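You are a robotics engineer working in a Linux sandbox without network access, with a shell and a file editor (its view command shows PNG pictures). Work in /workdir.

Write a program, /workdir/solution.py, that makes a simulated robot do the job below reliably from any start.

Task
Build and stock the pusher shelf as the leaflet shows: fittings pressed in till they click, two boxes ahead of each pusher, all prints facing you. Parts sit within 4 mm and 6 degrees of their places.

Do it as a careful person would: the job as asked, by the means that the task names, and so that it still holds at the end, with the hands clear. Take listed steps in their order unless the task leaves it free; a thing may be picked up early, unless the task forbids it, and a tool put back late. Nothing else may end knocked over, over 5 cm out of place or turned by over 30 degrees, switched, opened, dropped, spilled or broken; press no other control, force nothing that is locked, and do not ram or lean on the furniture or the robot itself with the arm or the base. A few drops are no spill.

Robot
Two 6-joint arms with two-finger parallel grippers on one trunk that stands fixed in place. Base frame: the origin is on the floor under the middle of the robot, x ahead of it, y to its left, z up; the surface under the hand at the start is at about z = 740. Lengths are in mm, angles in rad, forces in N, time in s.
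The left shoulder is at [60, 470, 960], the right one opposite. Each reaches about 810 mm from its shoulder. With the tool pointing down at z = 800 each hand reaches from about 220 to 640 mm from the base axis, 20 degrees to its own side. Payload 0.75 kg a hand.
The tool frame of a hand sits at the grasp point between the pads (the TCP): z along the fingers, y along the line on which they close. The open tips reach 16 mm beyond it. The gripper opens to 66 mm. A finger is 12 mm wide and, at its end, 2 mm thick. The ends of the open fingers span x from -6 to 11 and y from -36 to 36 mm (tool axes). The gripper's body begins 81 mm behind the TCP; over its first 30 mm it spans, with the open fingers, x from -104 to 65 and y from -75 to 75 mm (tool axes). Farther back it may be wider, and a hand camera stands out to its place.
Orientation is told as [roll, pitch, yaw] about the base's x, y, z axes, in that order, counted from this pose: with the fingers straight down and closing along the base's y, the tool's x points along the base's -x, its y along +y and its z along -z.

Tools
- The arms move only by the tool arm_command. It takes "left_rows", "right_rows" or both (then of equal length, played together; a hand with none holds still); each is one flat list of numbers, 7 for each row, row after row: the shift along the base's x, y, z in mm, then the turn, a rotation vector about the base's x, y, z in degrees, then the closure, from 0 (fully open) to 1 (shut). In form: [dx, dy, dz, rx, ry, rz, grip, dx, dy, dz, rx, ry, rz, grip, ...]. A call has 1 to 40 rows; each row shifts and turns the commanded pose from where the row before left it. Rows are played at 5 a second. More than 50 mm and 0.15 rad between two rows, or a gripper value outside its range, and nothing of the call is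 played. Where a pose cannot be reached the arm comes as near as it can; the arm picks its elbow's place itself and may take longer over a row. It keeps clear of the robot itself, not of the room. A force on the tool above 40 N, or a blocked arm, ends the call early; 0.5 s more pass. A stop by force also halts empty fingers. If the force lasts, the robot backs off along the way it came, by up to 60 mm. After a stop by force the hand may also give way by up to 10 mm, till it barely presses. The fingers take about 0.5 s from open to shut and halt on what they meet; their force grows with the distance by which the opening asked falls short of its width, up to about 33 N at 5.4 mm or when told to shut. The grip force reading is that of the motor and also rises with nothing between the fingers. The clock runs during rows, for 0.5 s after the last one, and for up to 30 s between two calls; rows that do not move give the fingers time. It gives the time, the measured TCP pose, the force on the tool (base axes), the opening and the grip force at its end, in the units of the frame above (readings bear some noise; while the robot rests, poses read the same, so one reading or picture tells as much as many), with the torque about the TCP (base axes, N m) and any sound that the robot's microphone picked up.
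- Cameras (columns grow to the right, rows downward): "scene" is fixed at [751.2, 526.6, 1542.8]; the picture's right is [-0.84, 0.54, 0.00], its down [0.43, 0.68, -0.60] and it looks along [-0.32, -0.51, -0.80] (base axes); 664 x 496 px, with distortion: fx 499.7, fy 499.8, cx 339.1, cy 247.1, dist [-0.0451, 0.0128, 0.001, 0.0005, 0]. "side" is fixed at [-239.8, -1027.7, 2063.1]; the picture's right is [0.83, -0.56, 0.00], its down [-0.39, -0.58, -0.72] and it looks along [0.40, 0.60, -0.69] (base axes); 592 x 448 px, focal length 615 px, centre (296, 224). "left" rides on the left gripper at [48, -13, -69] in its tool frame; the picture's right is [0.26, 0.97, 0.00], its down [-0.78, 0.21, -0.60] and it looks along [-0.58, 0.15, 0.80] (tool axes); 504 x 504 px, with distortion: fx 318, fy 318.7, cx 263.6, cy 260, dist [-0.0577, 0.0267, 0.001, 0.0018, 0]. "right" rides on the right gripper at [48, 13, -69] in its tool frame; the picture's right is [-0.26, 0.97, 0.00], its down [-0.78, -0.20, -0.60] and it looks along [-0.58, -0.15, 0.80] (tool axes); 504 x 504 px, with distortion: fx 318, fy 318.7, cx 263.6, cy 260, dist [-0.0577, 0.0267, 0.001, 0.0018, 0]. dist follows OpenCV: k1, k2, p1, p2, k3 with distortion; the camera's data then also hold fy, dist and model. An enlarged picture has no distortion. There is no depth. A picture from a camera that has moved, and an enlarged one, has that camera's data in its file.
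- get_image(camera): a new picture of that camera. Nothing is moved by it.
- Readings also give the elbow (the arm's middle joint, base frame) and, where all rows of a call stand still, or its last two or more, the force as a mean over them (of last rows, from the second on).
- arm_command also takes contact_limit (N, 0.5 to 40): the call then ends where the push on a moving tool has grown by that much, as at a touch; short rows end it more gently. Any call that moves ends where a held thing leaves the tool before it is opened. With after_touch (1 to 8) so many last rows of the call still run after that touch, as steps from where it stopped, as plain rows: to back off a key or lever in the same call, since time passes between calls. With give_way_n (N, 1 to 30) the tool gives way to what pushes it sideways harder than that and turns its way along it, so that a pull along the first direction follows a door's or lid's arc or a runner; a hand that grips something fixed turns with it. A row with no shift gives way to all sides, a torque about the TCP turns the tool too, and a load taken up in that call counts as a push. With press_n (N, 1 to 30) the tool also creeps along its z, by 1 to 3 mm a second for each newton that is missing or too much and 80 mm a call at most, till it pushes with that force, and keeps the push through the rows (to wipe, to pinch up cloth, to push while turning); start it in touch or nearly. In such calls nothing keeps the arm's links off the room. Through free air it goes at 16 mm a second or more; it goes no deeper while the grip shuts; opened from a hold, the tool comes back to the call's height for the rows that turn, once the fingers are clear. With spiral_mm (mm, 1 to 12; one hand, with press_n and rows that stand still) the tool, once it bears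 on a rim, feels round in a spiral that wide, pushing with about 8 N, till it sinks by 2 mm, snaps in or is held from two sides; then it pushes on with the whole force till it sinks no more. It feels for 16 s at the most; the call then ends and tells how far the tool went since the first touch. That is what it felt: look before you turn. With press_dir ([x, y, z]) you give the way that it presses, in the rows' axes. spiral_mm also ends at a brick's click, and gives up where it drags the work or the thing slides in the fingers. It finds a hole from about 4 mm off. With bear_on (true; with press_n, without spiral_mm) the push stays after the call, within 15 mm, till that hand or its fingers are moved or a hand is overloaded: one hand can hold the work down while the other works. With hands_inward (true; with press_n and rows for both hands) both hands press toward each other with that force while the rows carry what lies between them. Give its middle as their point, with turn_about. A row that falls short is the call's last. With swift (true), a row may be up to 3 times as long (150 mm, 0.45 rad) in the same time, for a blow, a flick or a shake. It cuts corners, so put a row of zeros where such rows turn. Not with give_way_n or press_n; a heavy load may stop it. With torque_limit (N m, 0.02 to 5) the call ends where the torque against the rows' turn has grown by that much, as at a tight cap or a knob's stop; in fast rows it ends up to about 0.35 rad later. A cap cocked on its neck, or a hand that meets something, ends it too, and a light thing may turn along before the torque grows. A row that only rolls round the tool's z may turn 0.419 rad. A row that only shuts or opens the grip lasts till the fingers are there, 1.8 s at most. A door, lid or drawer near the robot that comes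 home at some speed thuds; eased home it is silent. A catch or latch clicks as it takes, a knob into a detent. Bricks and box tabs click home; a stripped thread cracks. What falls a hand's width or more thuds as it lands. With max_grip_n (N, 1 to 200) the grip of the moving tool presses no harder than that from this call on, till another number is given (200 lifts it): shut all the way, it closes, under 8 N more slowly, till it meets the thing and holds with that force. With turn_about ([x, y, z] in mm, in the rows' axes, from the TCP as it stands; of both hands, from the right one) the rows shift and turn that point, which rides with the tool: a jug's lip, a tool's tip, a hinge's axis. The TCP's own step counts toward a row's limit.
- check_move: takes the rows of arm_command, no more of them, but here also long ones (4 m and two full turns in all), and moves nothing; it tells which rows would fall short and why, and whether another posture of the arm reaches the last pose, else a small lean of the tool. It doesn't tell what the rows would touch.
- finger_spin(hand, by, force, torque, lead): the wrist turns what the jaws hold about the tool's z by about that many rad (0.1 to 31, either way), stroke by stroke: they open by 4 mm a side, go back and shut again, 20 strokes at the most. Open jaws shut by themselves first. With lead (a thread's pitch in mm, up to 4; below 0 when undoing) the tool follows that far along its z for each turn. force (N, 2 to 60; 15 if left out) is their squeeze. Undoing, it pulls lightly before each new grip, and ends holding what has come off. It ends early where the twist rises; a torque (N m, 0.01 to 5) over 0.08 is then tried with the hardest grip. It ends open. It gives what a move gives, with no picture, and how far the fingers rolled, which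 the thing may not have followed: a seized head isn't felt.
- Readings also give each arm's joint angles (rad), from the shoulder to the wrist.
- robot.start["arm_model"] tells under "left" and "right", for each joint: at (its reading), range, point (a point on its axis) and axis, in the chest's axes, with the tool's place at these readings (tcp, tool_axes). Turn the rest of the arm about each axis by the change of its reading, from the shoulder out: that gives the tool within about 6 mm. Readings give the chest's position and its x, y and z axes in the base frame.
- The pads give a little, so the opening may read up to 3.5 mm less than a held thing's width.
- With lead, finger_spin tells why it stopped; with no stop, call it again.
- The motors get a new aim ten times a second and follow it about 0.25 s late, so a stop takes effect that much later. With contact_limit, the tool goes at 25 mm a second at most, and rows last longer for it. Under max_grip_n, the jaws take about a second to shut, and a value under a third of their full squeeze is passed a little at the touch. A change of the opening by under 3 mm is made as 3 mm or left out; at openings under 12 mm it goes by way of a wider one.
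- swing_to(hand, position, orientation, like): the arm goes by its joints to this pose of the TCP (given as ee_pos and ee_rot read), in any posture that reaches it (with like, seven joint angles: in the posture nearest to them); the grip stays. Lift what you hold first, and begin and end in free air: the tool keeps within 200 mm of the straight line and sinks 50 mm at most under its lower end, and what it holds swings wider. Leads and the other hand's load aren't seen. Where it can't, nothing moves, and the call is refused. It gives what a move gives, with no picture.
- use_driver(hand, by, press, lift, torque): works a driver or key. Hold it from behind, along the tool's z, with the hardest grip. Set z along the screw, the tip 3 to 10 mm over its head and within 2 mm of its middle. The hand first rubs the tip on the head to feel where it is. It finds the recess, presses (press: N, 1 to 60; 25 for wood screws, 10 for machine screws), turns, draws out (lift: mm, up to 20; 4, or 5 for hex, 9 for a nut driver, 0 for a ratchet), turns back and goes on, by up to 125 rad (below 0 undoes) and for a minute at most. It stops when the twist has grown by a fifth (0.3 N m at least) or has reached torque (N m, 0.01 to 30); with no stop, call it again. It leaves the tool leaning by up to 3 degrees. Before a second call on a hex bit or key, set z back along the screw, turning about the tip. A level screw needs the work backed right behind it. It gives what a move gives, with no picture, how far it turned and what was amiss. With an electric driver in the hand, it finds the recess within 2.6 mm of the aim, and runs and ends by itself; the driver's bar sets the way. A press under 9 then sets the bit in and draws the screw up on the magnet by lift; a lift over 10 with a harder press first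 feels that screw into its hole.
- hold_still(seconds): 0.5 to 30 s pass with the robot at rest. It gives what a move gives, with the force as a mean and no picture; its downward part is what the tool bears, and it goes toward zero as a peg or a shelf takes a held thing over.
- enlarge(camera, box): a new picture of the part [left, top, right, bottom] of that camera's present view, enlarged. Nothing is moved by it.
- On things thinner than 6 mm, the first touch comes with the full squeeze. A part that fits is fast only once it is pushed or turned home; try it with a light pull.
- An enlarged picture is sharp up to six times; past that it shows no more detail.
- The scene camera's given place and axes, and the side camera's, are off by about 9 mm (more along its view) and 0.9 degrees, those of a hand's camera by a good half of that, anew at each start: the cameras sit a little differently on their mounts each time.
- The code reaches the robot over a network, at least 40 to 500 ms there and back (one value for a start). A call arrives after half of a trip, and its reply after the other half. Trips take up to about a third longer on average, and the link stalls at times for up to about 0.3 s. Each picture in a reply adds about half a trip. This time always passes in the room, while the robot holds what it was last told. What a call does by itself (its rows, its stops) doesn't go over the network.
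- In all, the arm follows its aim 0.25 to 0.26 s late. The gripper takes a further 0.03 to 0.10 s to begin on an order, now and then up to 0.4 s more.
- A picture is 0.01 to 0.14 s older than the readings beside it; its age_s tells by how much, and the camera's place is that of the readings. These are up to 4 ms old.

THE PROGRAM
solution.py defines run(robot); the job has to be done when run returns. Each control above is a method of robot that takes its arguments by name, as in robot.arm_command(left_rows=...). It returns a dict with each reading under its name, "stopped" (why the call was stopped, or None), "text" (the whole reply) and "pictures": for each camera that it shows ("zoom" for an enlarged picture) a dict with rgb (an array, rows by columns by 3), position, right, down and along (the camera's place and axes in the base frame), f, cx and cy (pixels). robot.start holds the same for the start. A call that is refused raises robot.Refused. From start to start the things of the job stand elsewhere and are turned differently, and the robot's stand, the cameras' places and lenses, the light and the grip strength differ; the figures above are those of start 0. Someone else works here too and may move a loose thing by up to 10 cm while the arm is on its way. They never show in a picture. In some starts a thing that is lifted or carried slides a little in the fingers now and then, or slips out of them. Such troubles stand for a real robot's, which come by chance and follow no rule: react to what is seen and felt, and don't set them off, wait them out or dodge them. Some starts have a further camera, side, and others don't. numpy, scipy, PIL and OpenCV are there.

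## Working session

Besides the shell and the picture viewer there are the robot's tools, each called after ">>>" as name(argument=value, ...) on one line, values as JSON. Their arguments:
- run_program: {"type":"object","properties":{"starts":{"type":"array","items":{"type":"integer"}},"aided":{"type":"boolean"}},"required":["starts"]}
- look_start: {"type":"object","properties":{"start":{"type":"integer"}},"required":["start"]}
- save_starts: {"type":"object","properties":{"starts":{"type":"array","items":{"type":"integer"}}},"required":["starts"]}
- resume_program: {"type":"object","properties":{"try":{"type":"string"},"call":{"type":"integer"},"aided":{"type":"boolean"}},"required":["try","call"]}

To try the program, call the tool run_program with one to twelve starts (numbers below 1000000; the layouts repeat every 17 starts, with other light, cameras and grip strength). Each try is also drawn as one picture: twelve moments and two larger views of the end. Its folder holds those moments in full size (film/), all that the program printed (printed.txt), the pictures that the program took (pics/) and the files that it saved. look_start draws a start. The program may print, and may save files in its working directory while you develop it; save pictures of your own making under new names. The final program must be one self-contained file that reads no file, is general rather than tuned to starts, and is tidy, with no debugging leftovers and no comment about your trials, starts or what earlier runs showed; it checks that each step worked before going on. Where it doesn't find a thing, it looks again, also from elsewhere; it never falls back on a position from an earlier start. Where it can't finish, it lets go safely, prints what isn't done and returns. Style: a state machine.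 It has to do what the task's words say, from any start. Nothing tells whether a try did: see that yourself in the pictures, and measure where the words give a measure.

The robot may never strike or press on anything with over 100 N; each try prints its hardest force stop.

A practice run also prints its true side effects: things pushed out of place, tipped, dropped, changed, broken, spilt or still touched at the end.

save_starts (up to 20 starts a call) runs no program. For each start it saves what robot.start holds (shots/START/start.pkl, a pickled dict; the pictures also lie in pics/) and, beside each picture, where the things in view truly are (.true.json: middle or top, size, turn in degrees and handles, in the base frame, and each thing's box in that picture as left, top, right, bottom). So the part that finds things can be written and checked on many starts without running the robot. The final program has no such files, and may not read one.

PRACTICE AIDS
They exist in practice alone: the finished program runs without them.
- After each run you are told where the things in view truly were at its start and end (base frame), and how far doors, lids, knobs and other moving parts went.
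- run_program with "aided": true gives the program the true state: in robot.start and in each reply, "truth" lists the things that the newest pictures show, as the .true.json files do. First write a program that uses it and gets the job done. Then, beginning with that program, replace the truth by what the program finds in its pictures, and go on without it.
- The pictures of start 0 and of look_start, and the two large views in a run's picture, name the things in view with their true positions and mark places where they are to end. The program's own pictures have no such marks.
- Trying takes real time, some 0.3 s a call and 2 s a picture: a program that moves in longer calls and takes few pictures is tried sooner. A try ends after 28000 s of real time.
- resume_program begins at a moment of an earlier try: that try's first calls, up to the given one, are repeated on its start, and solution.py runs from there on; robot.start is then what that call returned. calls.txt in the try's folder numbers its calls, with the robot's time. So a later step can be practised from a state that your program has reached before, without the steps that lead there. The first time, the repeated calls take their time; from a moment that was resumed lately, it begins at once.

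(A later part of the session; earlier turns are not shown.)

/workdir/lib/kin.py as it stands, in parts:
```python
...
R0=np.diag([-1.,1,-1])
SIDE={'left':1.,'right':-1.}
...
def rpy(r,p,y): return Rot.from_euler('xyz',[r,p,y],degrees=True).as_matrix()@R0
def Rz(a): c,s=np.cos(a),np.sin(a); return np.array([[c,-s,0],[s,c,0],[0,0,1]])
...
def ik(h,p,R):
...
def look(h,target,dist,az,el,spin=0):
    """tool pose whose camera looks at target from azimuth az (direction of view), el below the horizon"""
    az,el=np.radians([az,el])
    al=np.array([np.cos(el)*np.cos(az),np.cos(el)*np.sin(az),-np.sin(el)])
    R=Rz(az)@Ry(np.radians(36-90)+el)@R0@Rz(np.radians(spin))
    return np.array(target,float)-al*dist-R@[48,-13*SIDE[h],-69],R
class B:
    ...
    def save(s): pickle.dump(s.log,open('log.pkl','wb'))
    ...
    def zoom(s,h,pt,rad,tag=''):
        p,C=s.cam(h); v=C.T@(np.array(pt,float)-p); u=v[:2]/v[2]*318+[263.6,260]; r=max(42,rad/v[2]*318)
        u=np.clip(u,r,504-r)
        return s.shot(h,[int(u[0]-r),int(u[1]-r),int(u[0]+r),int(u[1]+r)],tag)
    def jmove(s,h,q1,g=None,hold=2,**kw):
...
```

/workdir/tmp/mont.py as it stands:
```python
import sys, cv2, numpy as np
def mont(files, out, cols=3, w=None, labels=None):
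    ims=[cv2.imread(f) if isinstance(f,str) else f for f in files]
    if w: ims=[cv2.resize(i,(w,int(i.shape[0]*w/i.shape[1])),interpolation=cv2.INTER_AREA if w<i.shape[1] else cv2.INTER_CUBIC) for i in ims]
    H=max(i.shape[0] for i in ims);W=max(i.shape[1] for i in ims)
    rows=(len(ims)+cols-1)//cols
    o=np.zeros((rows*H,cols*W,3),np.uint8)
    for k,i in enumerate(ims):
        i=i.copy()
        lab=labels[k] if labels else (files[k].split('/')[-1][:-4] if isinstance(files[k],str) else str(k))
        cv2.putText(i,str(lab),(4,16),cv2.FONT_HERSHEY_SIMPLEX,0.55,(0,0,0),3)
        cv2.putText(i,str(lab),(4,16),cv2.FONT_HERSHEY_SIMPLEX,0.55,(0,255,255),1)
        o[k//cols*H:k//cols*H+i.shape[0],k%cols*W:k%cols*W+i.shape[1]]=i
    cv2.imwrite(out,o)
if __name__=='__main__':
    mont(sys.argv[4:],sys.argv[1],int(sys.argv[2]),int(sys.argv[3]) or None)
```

View /workdir/tmp/a.png

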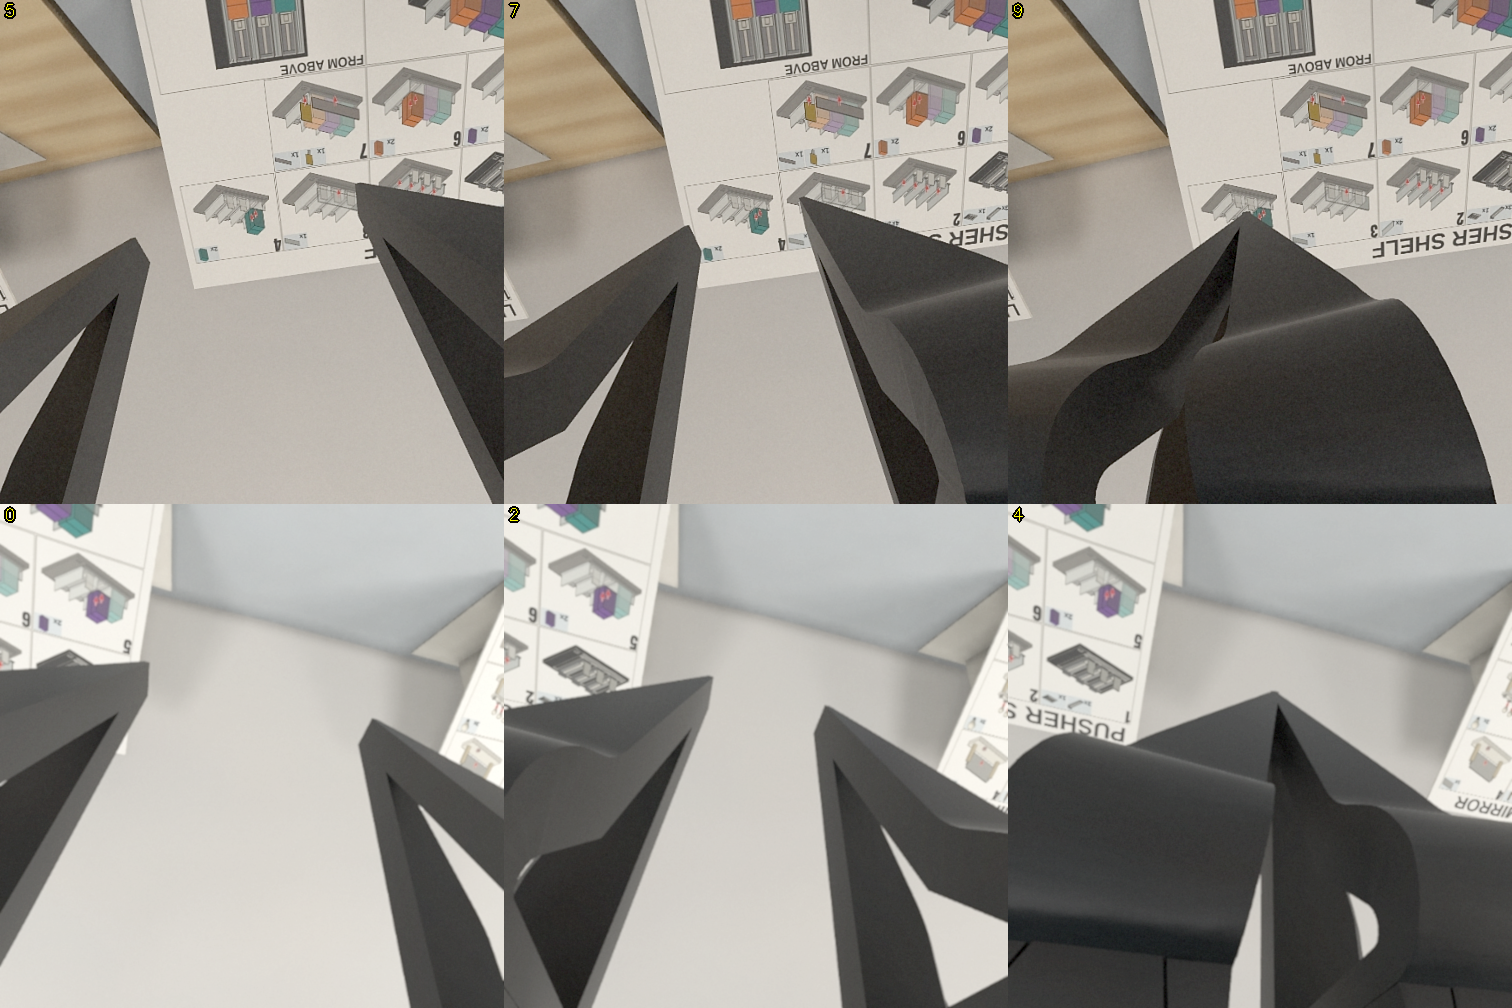

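```bash
cd /workdir; cat lib/kin.py > solution.py; cat >> solution.py <<'E'
def run(robot):
    b=B(robot)
    p,R=look('left',[380,-60,1010],330,-75,0)
    q=ik('left',p,R); print(p,q)
    b.jmove('left',q)
    for yaw,g in ((15,0),(15,1),(105,1),(-75,1)):
        b.jmove('right',ik('right',np.array([380,-60,930.]),rpy(0,0,yaw)),g=g,hold=4)
        b.zoom('left',[380,-60,1030],150,'g')
        b.zoom('left',[380,-60,965],60,'g')
    b.save()
E
```

```text
(no output)
```

>>> run_program(starts=[13])

```text
start 13: the program ran to its end; ended at 19 s after 13 calls; force stops 0; side effects: none; picture: runs/006_start13/film.png
truly, at the start (base frame, mm): pusher shelf deck middle [525.0, 28.0, 748.0], turned -90.0 degrees; eye cream box middle [394.0, 300.0, 781.0], turned -17.0 degrees; eye cream box middle [477.0, -146.0, 781.0], turned 49.0 degrees; neck cream box middle [330.0, 379.0, 781.0], turned -11.0 degrees; neck cream box middle [346.0, -163.0, 781.0], turned -122.0 degrees; hand cream box middle [400.0, 377.0, 781.0], turned 6.0 degrees; hand cream box middle [370.0, -253.0, 781.0], turned -92.0 degrees; price strip middle [286.0, 49.0, 764.0], turned -91.0 degrees; lane divider middle [592.0, 191.0, 762.0], turned -72.0 degrees; lane divider middle [347.0, 208.0, 745.0], turned 111.0 degrees; lane divider middle [517.0, 286.0, 762.0], turned -113.0 degrees; lane divider middle [722.0, 341.0, 745.0], turned -80.0 degrees; front fence middle [326.0, 48.0, 771.0], turned -91.0 degrees; pusher track middle [590.0, -153.0, 750.0], turned 84.0 degrees; pusher track middle [578.0, -227.0, 750.0], turned -89.0 degrees; pusher track middle [473.0, -310.0, 750.0], turned -67.0 degrees
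truly, at the end (base frame, mm): pusher shelf deck middle [525.0, 28.0, 748.0], turned -90.0 degrees; eye cream box middle [394.0, 300.0, 781.0], turned -17.0 degrees; eye cream box middle [477.0, -146.0, 781.0], turned 49.0 degrees; neck cream box middle [330.0, 379.0, 781.0], turned -11.0 degrees; neck cream box middle [346.0, -163.0, 781.0], turned -122.0 degrees; hand cream box middle [400.0, 377.0, 781.0], turned 6.0 degrees; hand cream box middle [370.0, -253.0, 781.0], turned -92.0 degrees; price strip middle [286.0, 49.0, 764.0], turned -91.0 degrees; lane divider middle [592.0, 191.0, 762.0], turned -72.0 degrees; lane divider middle [347.0, 208.0, 745.0], turned 111.0 degrees; lane divider middle [517.0, 286.0, 762.0], turned -113.0 degrees; lane divider middle [722.0, 341.0, 745.0], turned -80.0 degrees; front fence middle [326.0, 48.0, 771.0], turned -91.0 degrees; pusher track middle [590.0, -153.0, 750.0], turned 84.0 degrees; pusher track middle [578.0, -227.0, 750.0], turned -89.0 degrees; pusher track middle [473.0, -310.0, 750.0], turned -67.0 degrees
[ 328.9   180.95 1008.28] [ 0.53 -0.2   2.26  1.16  0.67 -1.58]
```

```bash
cd /workdir; python3 - <<'E'
import sys,pickle,cv2,numpy as np
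sys.path.insert(0,'tmp')
from mont import mont
L=pickle.load(open('runs/006_start13/log.pkl','rb'))
F=[l for l in L if l['tag']=='g']
print([(l['pic']['f']) for l in F])
g=lambda a:(255*(a[::-1,::-1,::-1]/255.)**0.6).astype(np.uint8)
mont([g(F[i]['pic']['rgb']) for i in (0,2,4,1,3,5)],'tmp/a.png',3,labels=[0,2,4,1,3,5])
E
```

```text
[533.0, 1354.0, 533.0, 1356.0, 535.0, 1354.0, 535.8, 1354.0]
```

View /workdir/tmp/a.png

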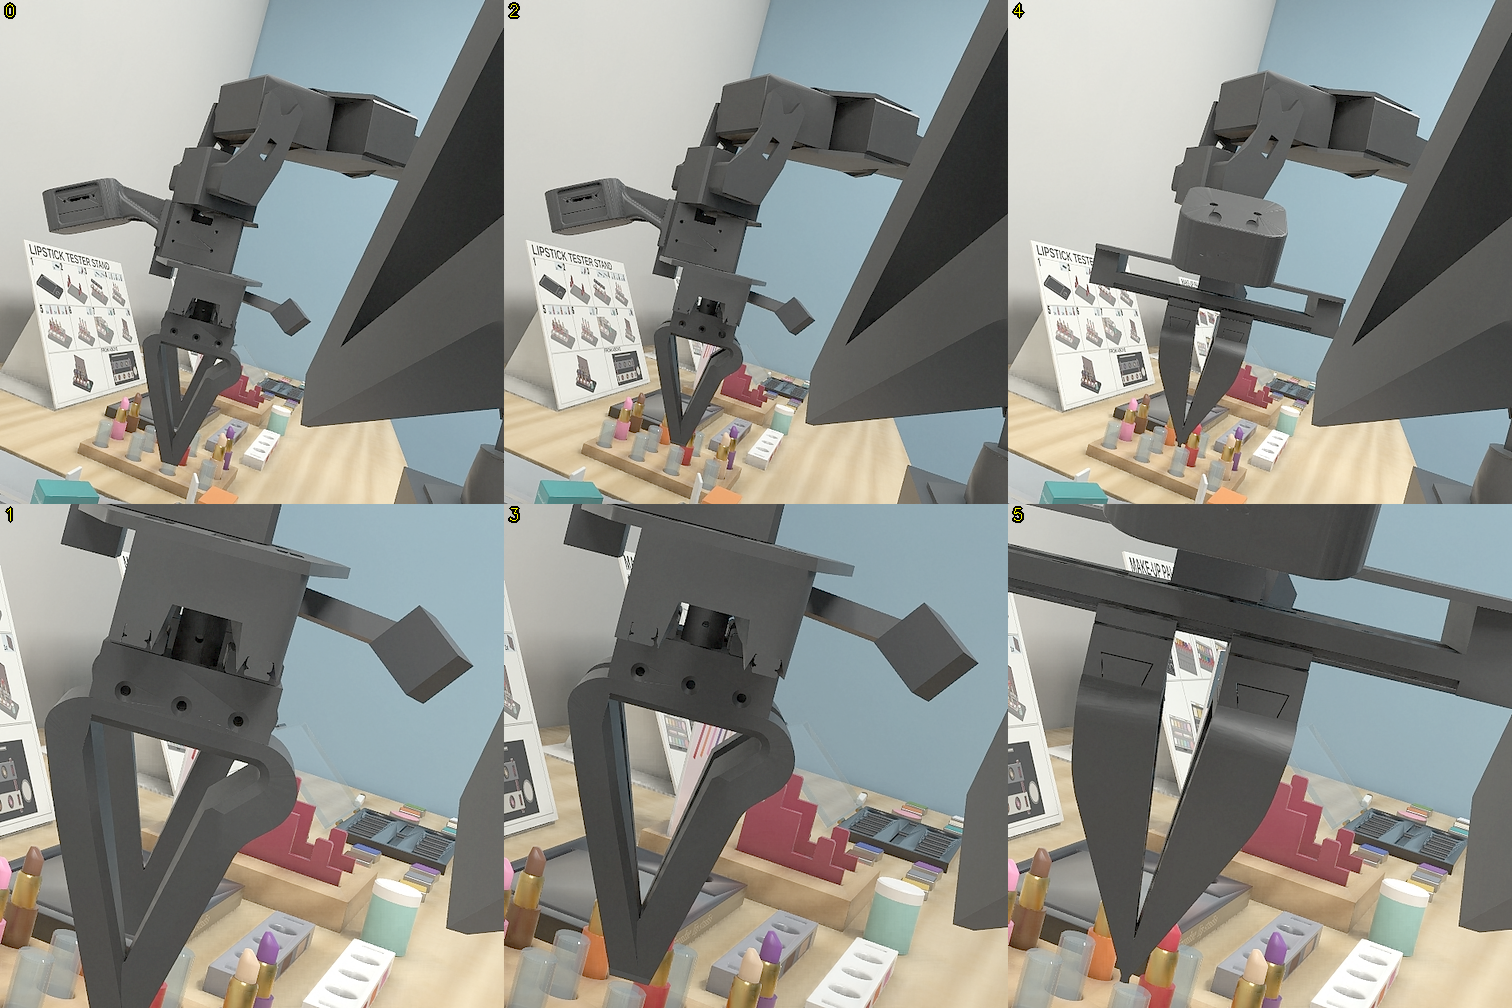

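```bash
cd /workdir
cat > tmp/v0.py <<'E'
import sys,pickle
sys.path.insert(0,'/workdir/tmp')
from mont import mont
exec(open('/workdir/lib/kin.py').read())
from scipy.ndimage import gaussian_filter1d
def tf(R=np.eye(3),p=(0,0,0)):
    T=np.eye(4);T[:3,:3]=R;T[:3,3]=p;return T
def inv(T): return tf(T[:3,:3].T,-T[:3,:3].T@T[:3,3])
def twist(x): return tf(cv2.Rodrigues(np.array(x[3:6],float))[0],x[:3])
def untwist(T): return np.r_[T[:3,3],Rot.from_matrix(T[:3,:3]).as_rotvec()]
def app(T,X): return X@T[:3,:3].T+T[:3,3]
def flat(x,y,z,a): return tf(Rz(a),(x,y,z))
class View:
    def __init__(s,pic):
        s.rgb=pic['rgb']; s.f=np.array([pic['f'],pic.get('fy',pic['f'])]); s.c=np.array([pic['cx'],pic['cy']]); s.dist=pic.get('dist')
        U,_,V=np.linalg.svd(np.array([pic['right'],pic['down'],pic['along']]).T)
        s.T=tf(U@V,pic['position']); s.img=np.log(s.rgb.astype(np.float32)+20); s.h,s.w=s.rgb.shape[:2]
        s.free=np.ones((s.h,s.w),np.uint8)
    def px(s,X):
        u=X[...,:2]/np.maximum(X[...,2:],1.)
        if s.dist is not None:
            k1,k2,p1,p2=s.dist[:4]; r=np.minimum((u*u).sum(-1,keepdims=True),2.); x,y=u[...,:1],u[...,1:]
            u=u*(1+k1*r+k2*r*r)+np.concatenate([2*p1*x*y+p2*(r+2*x*x),p1*(r+2*y*y)+2*p2*x*y],-1)
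        return u*s.f+s.c
    def seen(s,X):
        u=np.round(s.px(X)).astype(int)
        ok=(X[...,2]>20)&(u[...,0]>2)&(u[...,1]>2)&(u[...,0]<s.w-3)&(u[...,1]<s.h-3)
        return ok&(s.free[u[...,1].clip(0,s.h-1),u[...,0].clip(0,s.w-1)]>0)
def cands(v,A,B,pol,reach,K=4,g0=0.012):
    d=B-A; n=np.stack([d[:,1],-d[:,0]],1)/np.linalg.norm(d,axis=1)[:,None]
    R=int(reach)+4; t=np.arange(-R,R+1); al=np.linspace(0.05,0.95,9)
    P=(A[:,None,None]+al[None,:,None,None]*d[:,None,None]+t[None,None,:,None]*n[:,None,None]).astype(np.float32).reshape(-1,len(t),2)
    S=cv2.remap(v.img,P,None,cv2.INTER_LINEAR,borderMode=cv2.BORDER_REPLICATE).reshape(len(A),9,len(t),3).mean(1)
    ok=cv2.remap(v.free,P,None,cv2.INTER_NEAREST).reshape(len(A),9,len(t)).min(1)
    G=gaussian_filter1d(S,1.,axis=1,order=1)
    g=np.where(pol[:,None]==0,np.sqrt((G*G).mean(2)),np.maximum(G.mean(2)*pol[:,None],0))
    a,b,c=g[:,3:-5],g[:,4:-4],g[:,5:-3]
    pk=np.where((b>a)&(b>=c)&(ok[:,4:-4]>0),b,0)
    i=np.argsort(-pk,1)[:,:K]; r=np.arange(len(A))[:,None]
    off=t[4:-4][i]+(0.5*(a-c)/np.minimum(a-2*b+c,-1e-9))[r,i].clip(-.5,.5)
    return n,off,pk[r,i]
E
cat > tmp/fing.py <<'E'
exec(open('/workdir/tmp/v0.py').read())
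from scipy.optimize import least_squares
def nominal(h):
    k=SIDE[h]; al=np.array([-0.577,0.1526*k,0.8024]); r=np.array([0.1526*k,0.577,0]); r/=np.linalg.norm(r); al/=np.linalg.norm(al)
    return tf(np.array([r,np.cross(al,r),al]).T,[47.9,-12.7*k,-69])
sets=[]
for st in (0,2,10,13):
    L=pickle.load(open(f'runs/005_start{st}/log.pkl','rb'))
    for h in SIDE:
        sets.append((h,[(View(l['pic']),l['state'][h+'_width']) for l in L if l['tag']=='fing' and l['cam']==h][:4]))
    M=[]
    for l in L:
        if l['tag']=='cal' and l['cam']=='right':
            s=l['state'];T=tf(Rot.from_euler('xyz',s['right_ee_rot']).as_matrix()@R0,s['right_ee_pos']);M.append(untwist(inv(nominal('right'))@inv(T)@View(l['pic']).T))
    print(np.mean(M,0)*[1,1,1,57,57,57],np.std(M,0)*[1,1,1,57,57,57])
ims=[]
for h,V in sets:
    v,w=V[0];im=cv2.resize(np.ascontiguousarray(v.rgb[130:310,100:420,::-1]),None,fx=2,fy=2)
    for sy in(1,-1):
        for X in [(6,33,16),(-6,33,16),(6,35,16),(-6,35,16)]:
            u=v.px(app(inv(nominal(h)),np.array(X)*[1,sy,1.]));cv2.circle(im,(int((u[0]-100)*2),int((u[1]-130)*2)),2,(0,0,255),-1)
    ims.append(im)
mont(ims,'tmp/a.png',2)
E
python3 tmp/fing.py
```

```text
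[ 0.13  0.97  0.78 -0.01  0.01  0.05] [0.75 0.47 0.35 0.04 0.05 0.05]
[-0.82  0.84  0.48 -0.02 -0.01  0.05] [0.52 0.3  0.43 0.04 0.04 0.04]
[ 0.35  0.56  0.59 -0.05 -0.    0.06] [0.54 0.29 0.28 0.05 0.05 0.05]
[-1.25  0.13 -0.49  0.01 -0.02 -0.08] [0.41 0.4  0.55 0.04 0.05 0.04]
```

View /workdir/tmp/a.png

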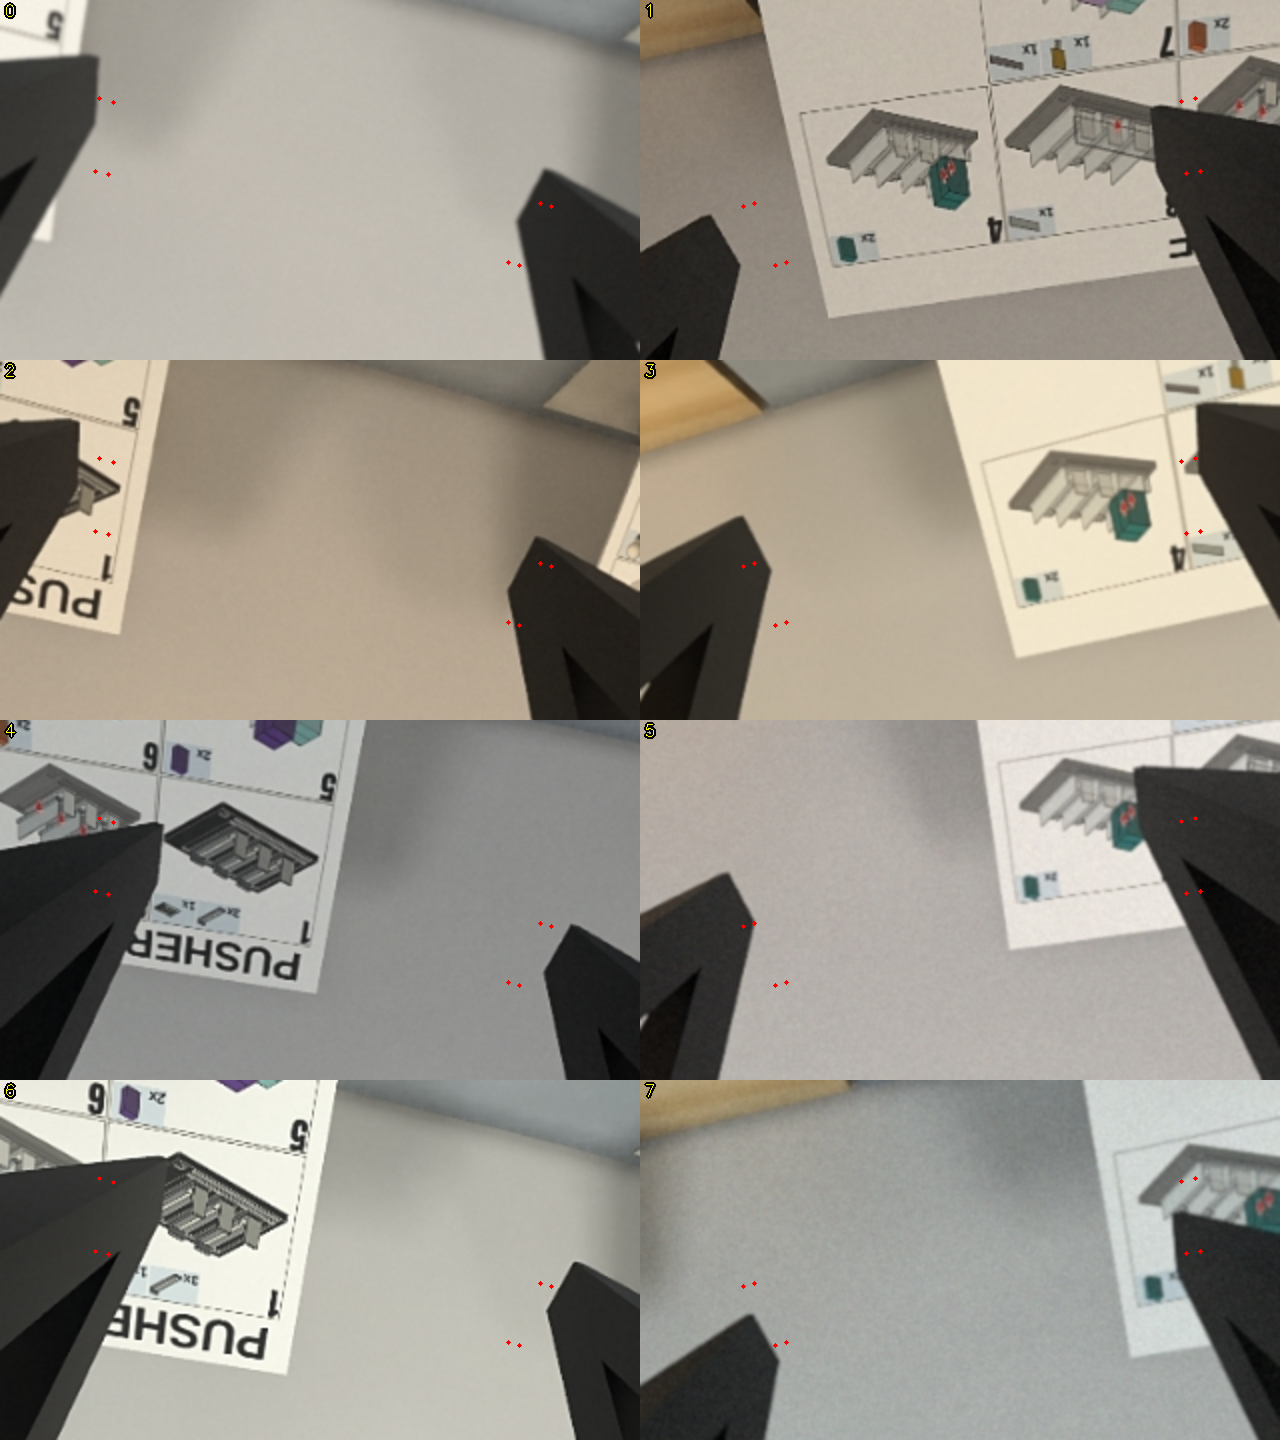

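```bash
cd /workdir; cat >> tmp/v0.py <<'E'
def nominal(h):
    k=SIDE[h]; al=np.array([-0.577,0.1526*k,0.8024]); r=np.array([0.1526*k,0.577,0]); r/=np.linalg.norm(r); al/=np.linalg.norm(al)
    return tf(np.array([r,np.cross(al,r),al]).T,[47.9,-12.7*k,-69])
def gfit(terms,x0,mu,sd,reaches,g0=0.015,verbose=False):
    """terms: (view, fn(x)->(A,B) cam-frame ends, pol)"""
    x=np.array(x0,float)
    for reach in reaches:
        data=[]
        for v,fn,pol in terms:
            A,B=fn(x); ok=v.seen(A)&v.seen(B); a,b=v.px(A),v.px(B); ok&=np.linalg.norm(a-b,axis=1)>2
            if ok.sum()==0: continue
            n,off,g=cands(v,a[ok],b[ok],pol[ok],reach)
            mid=lambda y,fn=fn,v=v,ok=ok:(lambda AB:(v.px(AB[0][ok])+v.px(AB[1][ok]))/2)(fn(y))
            m0=mid(x); J=np.stack([((mid(x+e*sd*1e-3)-m0)*n).sum(1)/1e-3 for e in np.eye(len(x))],1)
            data.append((J,off,g*g/(g*g+g0*g0)))
        J,off,s=[np.concatenate(z) for z in zip(*data)]
        d=np.zeros(len(x))
        for sg in np.geomspace(reach/2,max(0.6,reach/6),6):
            r=off-(J@d)[:,None]; w=s*np.exp(-r*r/2/sg/sg); w/=w.sum(1,keepdims=True)+0.1
            W=w.sum(1)/sg**2; H=J.T@(J*W[:,None])+np.eye(len(x))
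            d+=np.linalg.solve(H,J.T@(w*r).sum(1)/sg**2-((x-mu)/sd+d))
        x+=d*sd
    r=off-(J@d)[:,None]
    return x,(s*np.exp(-r*r/2)).max(1),np.sqrt(np.diag(np.linalg.inv(H)))*sd
def split(segs,n):
    A=[];B=[]
    for (a,b),k in zip(segs,n):
        t=np.linspace(0,1,k+1)[:,None]; P=np.array(a)*(1-t)+np.array(b)*t; A.append(P[:-1]);B.append(P[1:])
    return np.concatenate(A),np.concatenate(B)
E
cat > tmp/fing.py <<'E'
exec(open('/workdir/tmp/v0.py').read())
def edges(g,w,h):
    xa,xb,ya,yb,yc,xd,yd,xe,ye,za,zb=g
    S=[];n=[];pol=[]
    for sy in(1,-1):
        P=lambda x,y,z:np.array([x,sy*(y+w/2),z])
        A,B,C,D,E=P(xa,ya,za),P(xb,yb,zb),P(xa,yc,za),P(xd,yd,-12),P(xe,ye,-20)
        S+=[(C*.95+D*.05,D),(E,B*.95+E*.05),(B*.85+A*.15,A*.85+B*.15)];n+=[5,5,3];pol+=[-sy]*13
    return *split(S,n),np.array(pol,float)
g=np.array([6,-6,0,0,2,17,15,-12,3,16,16.])
sets=[]
for st in (0,2,10,13):
    L=pickle.load(open(f'runs/005_start{st}/log.pkl','rb'))
    for h in SIDE:
        sets.append((h,[(View(l['pic']),l['state'][h+'_width']) for l in L if l['tag']=='fing' and l['cam']==h][:3]))
def term(h,v,w,i):
    def fn(x):
        A,B,_=edges(x[:11],w,h);T=inv(tf(p=x[11+6*i:14+6*i])@nominal(h)@twist(np.r_[0,0,0,x[14+6*i:17+6*i]]));return app(T,A),app(T,B)
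    return (v,fn,edges(g,w,h)[2])
import itertools
pol=None
x=np.r_[g,np.zeros(6*len(sets))]
sd=np.r_[[2,2,1,1,1,5,5,5,3,.01,1],[3,3,3,.01,.01,.01]*len(sets)]
T=[term(h,v,w,i) for i,(h,V) in enumerate(sets) for v,w in V[:2]]
best=None
for sg in(1,-1):
    TT=[(a,b,c*sg) for a,b,c in T]
    r=gfit(TT,x,x,sd,[40,30,20,10,6,3,3],g0=0.05);print(r[1].mean())
    if best is None or r[1].mean()>best[1].mean(): best=r;bs=sg
x=best[0];print(bs,x[:11],best[2][:11]);print(x[11:].reshape(-1,6)*[1,1,1,57,57,57]);print(best[2][11:17])
ims=[]
for v,fn,_ in T[::3]:
    im=np.ascontiguousarray(v.rgb[:,:,::-1]);A,B=fn(x)
    for a,b in zip(v.px(A),v.px(B)): cv2.line(im,tuple((a*16).astype(int)),tuple((b*16).astype(int)),(0,0,255),1,cv2.LINE_AA,4)
    ims.append(im[130:430])
mont(ims,'tmp/a.png',3)
E
python3 tmp/fing.py
```

```text
0.21716655228219417
0.9541100421859111
-1 [  7.76  -1.89  -0.03  -0.13   1.92  13.53  13.67 -14.5    3.27  16.    15.92] [0.86 0.86 0.13 0.11 0.43 0.84 0.52 0.88 0.15 0.01 0.38]
[[-4.    1.98  1.03 -0.33  0.25 -0.06]
 [-0.69  5.53  4.1   0.14 -0.16  0.03]
 [-3.99  4.3   2.61  0.07  0.13 -0.33]
 [-6.17 -1.72  0.83 -0.23 -0.08 -0.46]
 [ 2.69 -5.46 -3.29 -0.14 -0.5  -0.28]
 [-3.83  4.4  -8.33 -0.25  0.15  0.02]
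 [-0.94 -5.72 -5.66  0.01 -0.18 -0.31]
 [ 5.87  2.15  1.66  0.04 -0.07  0.25]]
[0.86 0.38 0.43 0.   0.   0.  ]
```

View /workdir/tmp/a.png

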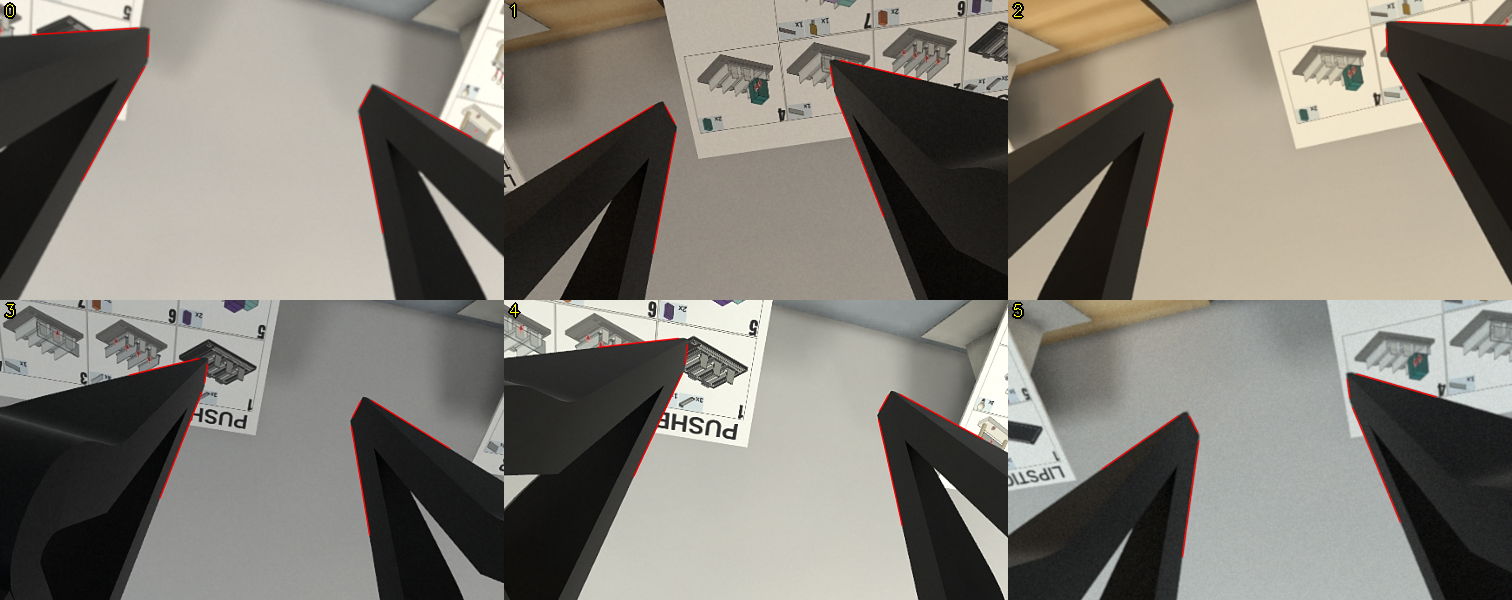

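```bash
cd /workdir; cat >> tmp/v0.py <<'E'
FG=[7.76,-1.89,0,0,1.92,13.53,13.67,-14.5,3.27,16,16]
def fedges(w):
    xa,xb,ya,yb,yc,xd,yd,xe,ye,za,zb=FG
    S=[];n=[];pol=[]
    for sy in(1,-1):
        P=lambda x,y,z:np.array([x,sy*(y+w/2),z])
        A,B,C,D,E=P(xa,ya,za),P(xb,yb,zb),P(xa,yc,za),P(xd,yd,-12),P(xe,ye,-20)
        S+=[(C*.95+D*.05,D),(E,B*.95+E*.05),(B*.85+A*.15,A*.85+B*.15)];n+=[5,5,3];pol+=[sy]*13
    return *split(S,n),np.array(pol,float)
def mount_of(h,x): return tf(p=x[:3])@nominal(h)@twist(np.r_[0,0,0,x[3:]])
def fit_mount(h,VW):
    T=[]
    for v,w in VW:
        A,B,pol=fedges(w)
        T.append((v,lambda x,A=A,B=B:(app(inv(mount_of(h,x)),A),app(inv(mount_of(h,x)),B)),pol))
    x,s,_=gfit(T,np.zeros(6),np.zeros(6),np.array([4,4,4,.006,.006,.006]),[50,30,20,10,6,3,3],g0=0.05)
    return x,s.mean()
HULLS=[np.array([[8,0,16],[8,2,16],[-2,0,16],[-2,2,16],[18,3.5,-32],[18,22,-32],[-19,4,-32],[-19,22,-32]],float),
       np.array([[18,3.5,-30],[18,22,-30],[-19,4,-32],[-19,22,-32],[25,4,-38],[25,24,-38],[27,4.5,-48],[27,25,-48],[-22,5,-50],[-22,25,-50]],float)]
def mask_fingers(v,M,w,grow=7):
    m=np.zeros_like(v.free)
    for sy in(1,-1):
        for H in HULLS:
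            X=app(inv(M),(H+[0,w/2,0])*[1,sy,1]);X[:,2]=np.maximum(X[:,2],8)
            u=X[:,:2]/X[:,2:]*v.f+v.c
            cv2.fillConvexPoly(m,cv2.convexHull(u.astype(np.int32)),1)
    v.free=1-cv2.dilate(m,np.ones((grow,grow),np.uint8))
def cuboid(lo,hi):
    lo,hi=np.array(lo,float),np.array(hi,float);E=[]
    for k in range(3):
        i,j=(k+1)%3,(k+2)%3
        for si in(-1,1):
            for sj in(-1,1):
                a=lo.copy();a[i]=hi[i] if si>0 else lo[i];a[j]=hi[j] if sj>0 else lo[j];b=a.copy();b[k]=hi[k]
                E.append((a,b,np.eye(3)[i]*si,np.eye(3)[j]*sj))
    return E
def silhouette(E,eye,step,tone):
    S=[];n=[];pol=[]
    for a,b,n1,n2 in E:
        f1,f2=n1@(eye-a)>0,n2@(eye-a)>0
        if f1!=f2:
            k=max(1,int(np.linalg.norm(b-a)/step));S.append((a,b));n.append(k)
            pol+=[-tone*np.sign(np.cross(b-a,a-eye)@(n1+n2))]*k
    return *split(S,n),np.array(pol)
def draw(v,A,B,s=None,im=None,k=1):
    if im is None: im=cv2.resize((255*(v.rgb[:,:,::-1]/255.)**0.7).astype(np.uint8),None,fx=k,fy=k,interpolation=cv2.INTER_CUBIC)
    ok=v.seen(A)&v.seen(B)
    for i,(a,b) in enumerate(zip(v.px(A[ok]),v.px(B[ok]))):
        a,b=(a+.5)*k-.5,(b+.5)*k-.5
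        cv2.line(im,tuple(((a*.8+b*.2)*16).astype(int)),tuple(((b*.8+a*.2)*16).astype(int)),(0,255,0) if s is None or s[i]>0.4 else (0,0,255),1,cv2.LINE_AA,4)
    return im
E
cat > tmp/cal1.py <<'E'
exec(open('/workdir/tmp/v0.py').read())
DE=cuboid([-114,-88.5,0],[114,88.5,16])
out={};ims=[]
for st in (0,2,10,13):
    L=pickle.load(open(f'runs/005_start{st}/log.pkl','rb'))
    import json
    t=[t for t in json.load(open(f'shots/{st}/pics/000_scene.true.json'))['things'] if 'deck' in t['name']][0]
    D=flat(*t['centre'][:2],740,np.radians(t['yaw']))
    for h in SIDE:
        xm,sc=fit_mount(h,[(View(l['pic']),l['state'][h+'_width']) for l in L if l['tag']=='fing' and l['cam']==h][:2])
        M=mount_of(h,xm);R=[]
        for i,l in enumerate(L):
            if l['tag']!='cal' or l['cam']!=h: continue
            v=View(l['pic']);mask_fingers(v,M,66)
            T0=v.T@inv(nominal(h))@M
            x=np.zeros(6)
            for sched in ([45,35,25,15],[10,6,4,3]):
                A,B,pol=silhouette(DE,(inv(D)@T0@twist(x))[:3,3],12,-1)
                fn=lambda x:(app(inv(T0@twist(x))@D,A),app(inv(T0@twist(x))@D,B))
                x,s,sd=gfit([(v,fn,pol)],x,np.zeros(6),np.array([12,12,12,.05,.05,.05]),sched,g0=0.08)
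            R.append(dict(T=T0@twist(x),x=x,s=s.mean(),n=len(s),sd=sd,q=np.delete(l['state'][h+'_joint angles'],2),state=l['state'],cmd=L[i-1]['cmd'],prev=[m for m in L[:i-1] if m['tag']=='move' and m['h']==h][-1]['cmd'],Tr=v.T,i=i))
            if st==10 and len(R)%5==0: ims.append(draw(v,*fn(x)))
        out[st,h]=dict(M=M,R=R,D=D)
        print(st,h,xm[:3],round(sc,2),'score',np.sort([r['s'] for r in R])[[0,3,12]],'sd',np.median([r['sd'] for r in R],0)*[1,1,1,57,57,57],'x',np.mean([r['x'] for r in R],0)*[1,1,1,57,57,57],np.std([r['x'] for r in R],0)*[1,1,1,57,57,57])
pickle.dump(out,open('tmp/cal1.pkl','wb'))
mont(ims[:8],'tmp/a.png',4,400)
E
python3 tmp/cal1.py
```

```text
0 left [-4.06  2.1   0.7 ] 0.95 score [0.51 0.82 0.86] sd [1.52 1.27 0.55 0.18 0.21 0.17] x [-0.62 -2.24 -5.01 -0.96 -0.09  0.53] [4.46 3.78 5.06 0.62 0.88 0.41]
0 right [-0.62  5.53  3.88] 0.97 score [0.76 0.79 0.88] sd [1.5  1.26 0.52 0.2  0.2  0.17] x [-2.38 -4.39 -4.23 -0.72  1.35 -1.84] [3.06 3.99 2.81 0.73 0.36 0.39]
2 left [-3.96  4.37  2.37] 0.96 score [0.74 0.87 0.91] sd [1.4  1.59 0.69 0.21 0.19 0.15] x [ 7.93 -0.76 -1.75  0.67 -0.48 -0.6 ] [2.01 6.81 4.68 1.12 1.24 0.99]
2 right [-6.2  -1.78  0.54] 0.97 score [0.8  0.84 0.9 ] sd [1.63 1.77 0.48 0.24 0.26 0.19] x [-0.93 -0.83 -2.42  0.81 -1.52  2.33] [1.14 1.69 1.68 0.6  0.92 0.64]
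10 left [ 2.6  -5.71 -3.55] 0.93 score [0.84 0.86 0.91] sd [1.52 1.56 0.58 0.23 0.21 0.16] x [ 1.44 -3.45 -2.17 -1.24 -1.54  2.62] [1.43 1.48 1.91 0.59 0.7  0.37]
10 right [-3.94  4.44 -8.67] 0.97 score [0.47 0.86 0.9 ] sd [1.54 1.54 0.7  0.2  0.22 0.19] x [ 3.23 -6.96 -5.   -2.33  1.73 -4.15] [4.7  6.54 4.41 2.12 1.92 1.43]
13 left [-0.96 -5.79 -5.98] 0.89 score [0.7  0.88 0.91] sd [1.76 1.55 0.56 0.23 0.26 0.17] x [ 6.09 -1.06 -2.8   1.64 -0.11  0.76] [3.47 6.98 9.33 1.54 2.15 1.57]
13 right [5.92 2.11 1.4 ] 0.97 score [0.7  0.75 0.83] sd [1.53 1.47 0.64 0.2  0.21 0.16] x [-4.43 -3.16 -1.73  0.02  0.68 -1.99] [2.07 2.51 1.62 1.11 0.93 0.65]
```

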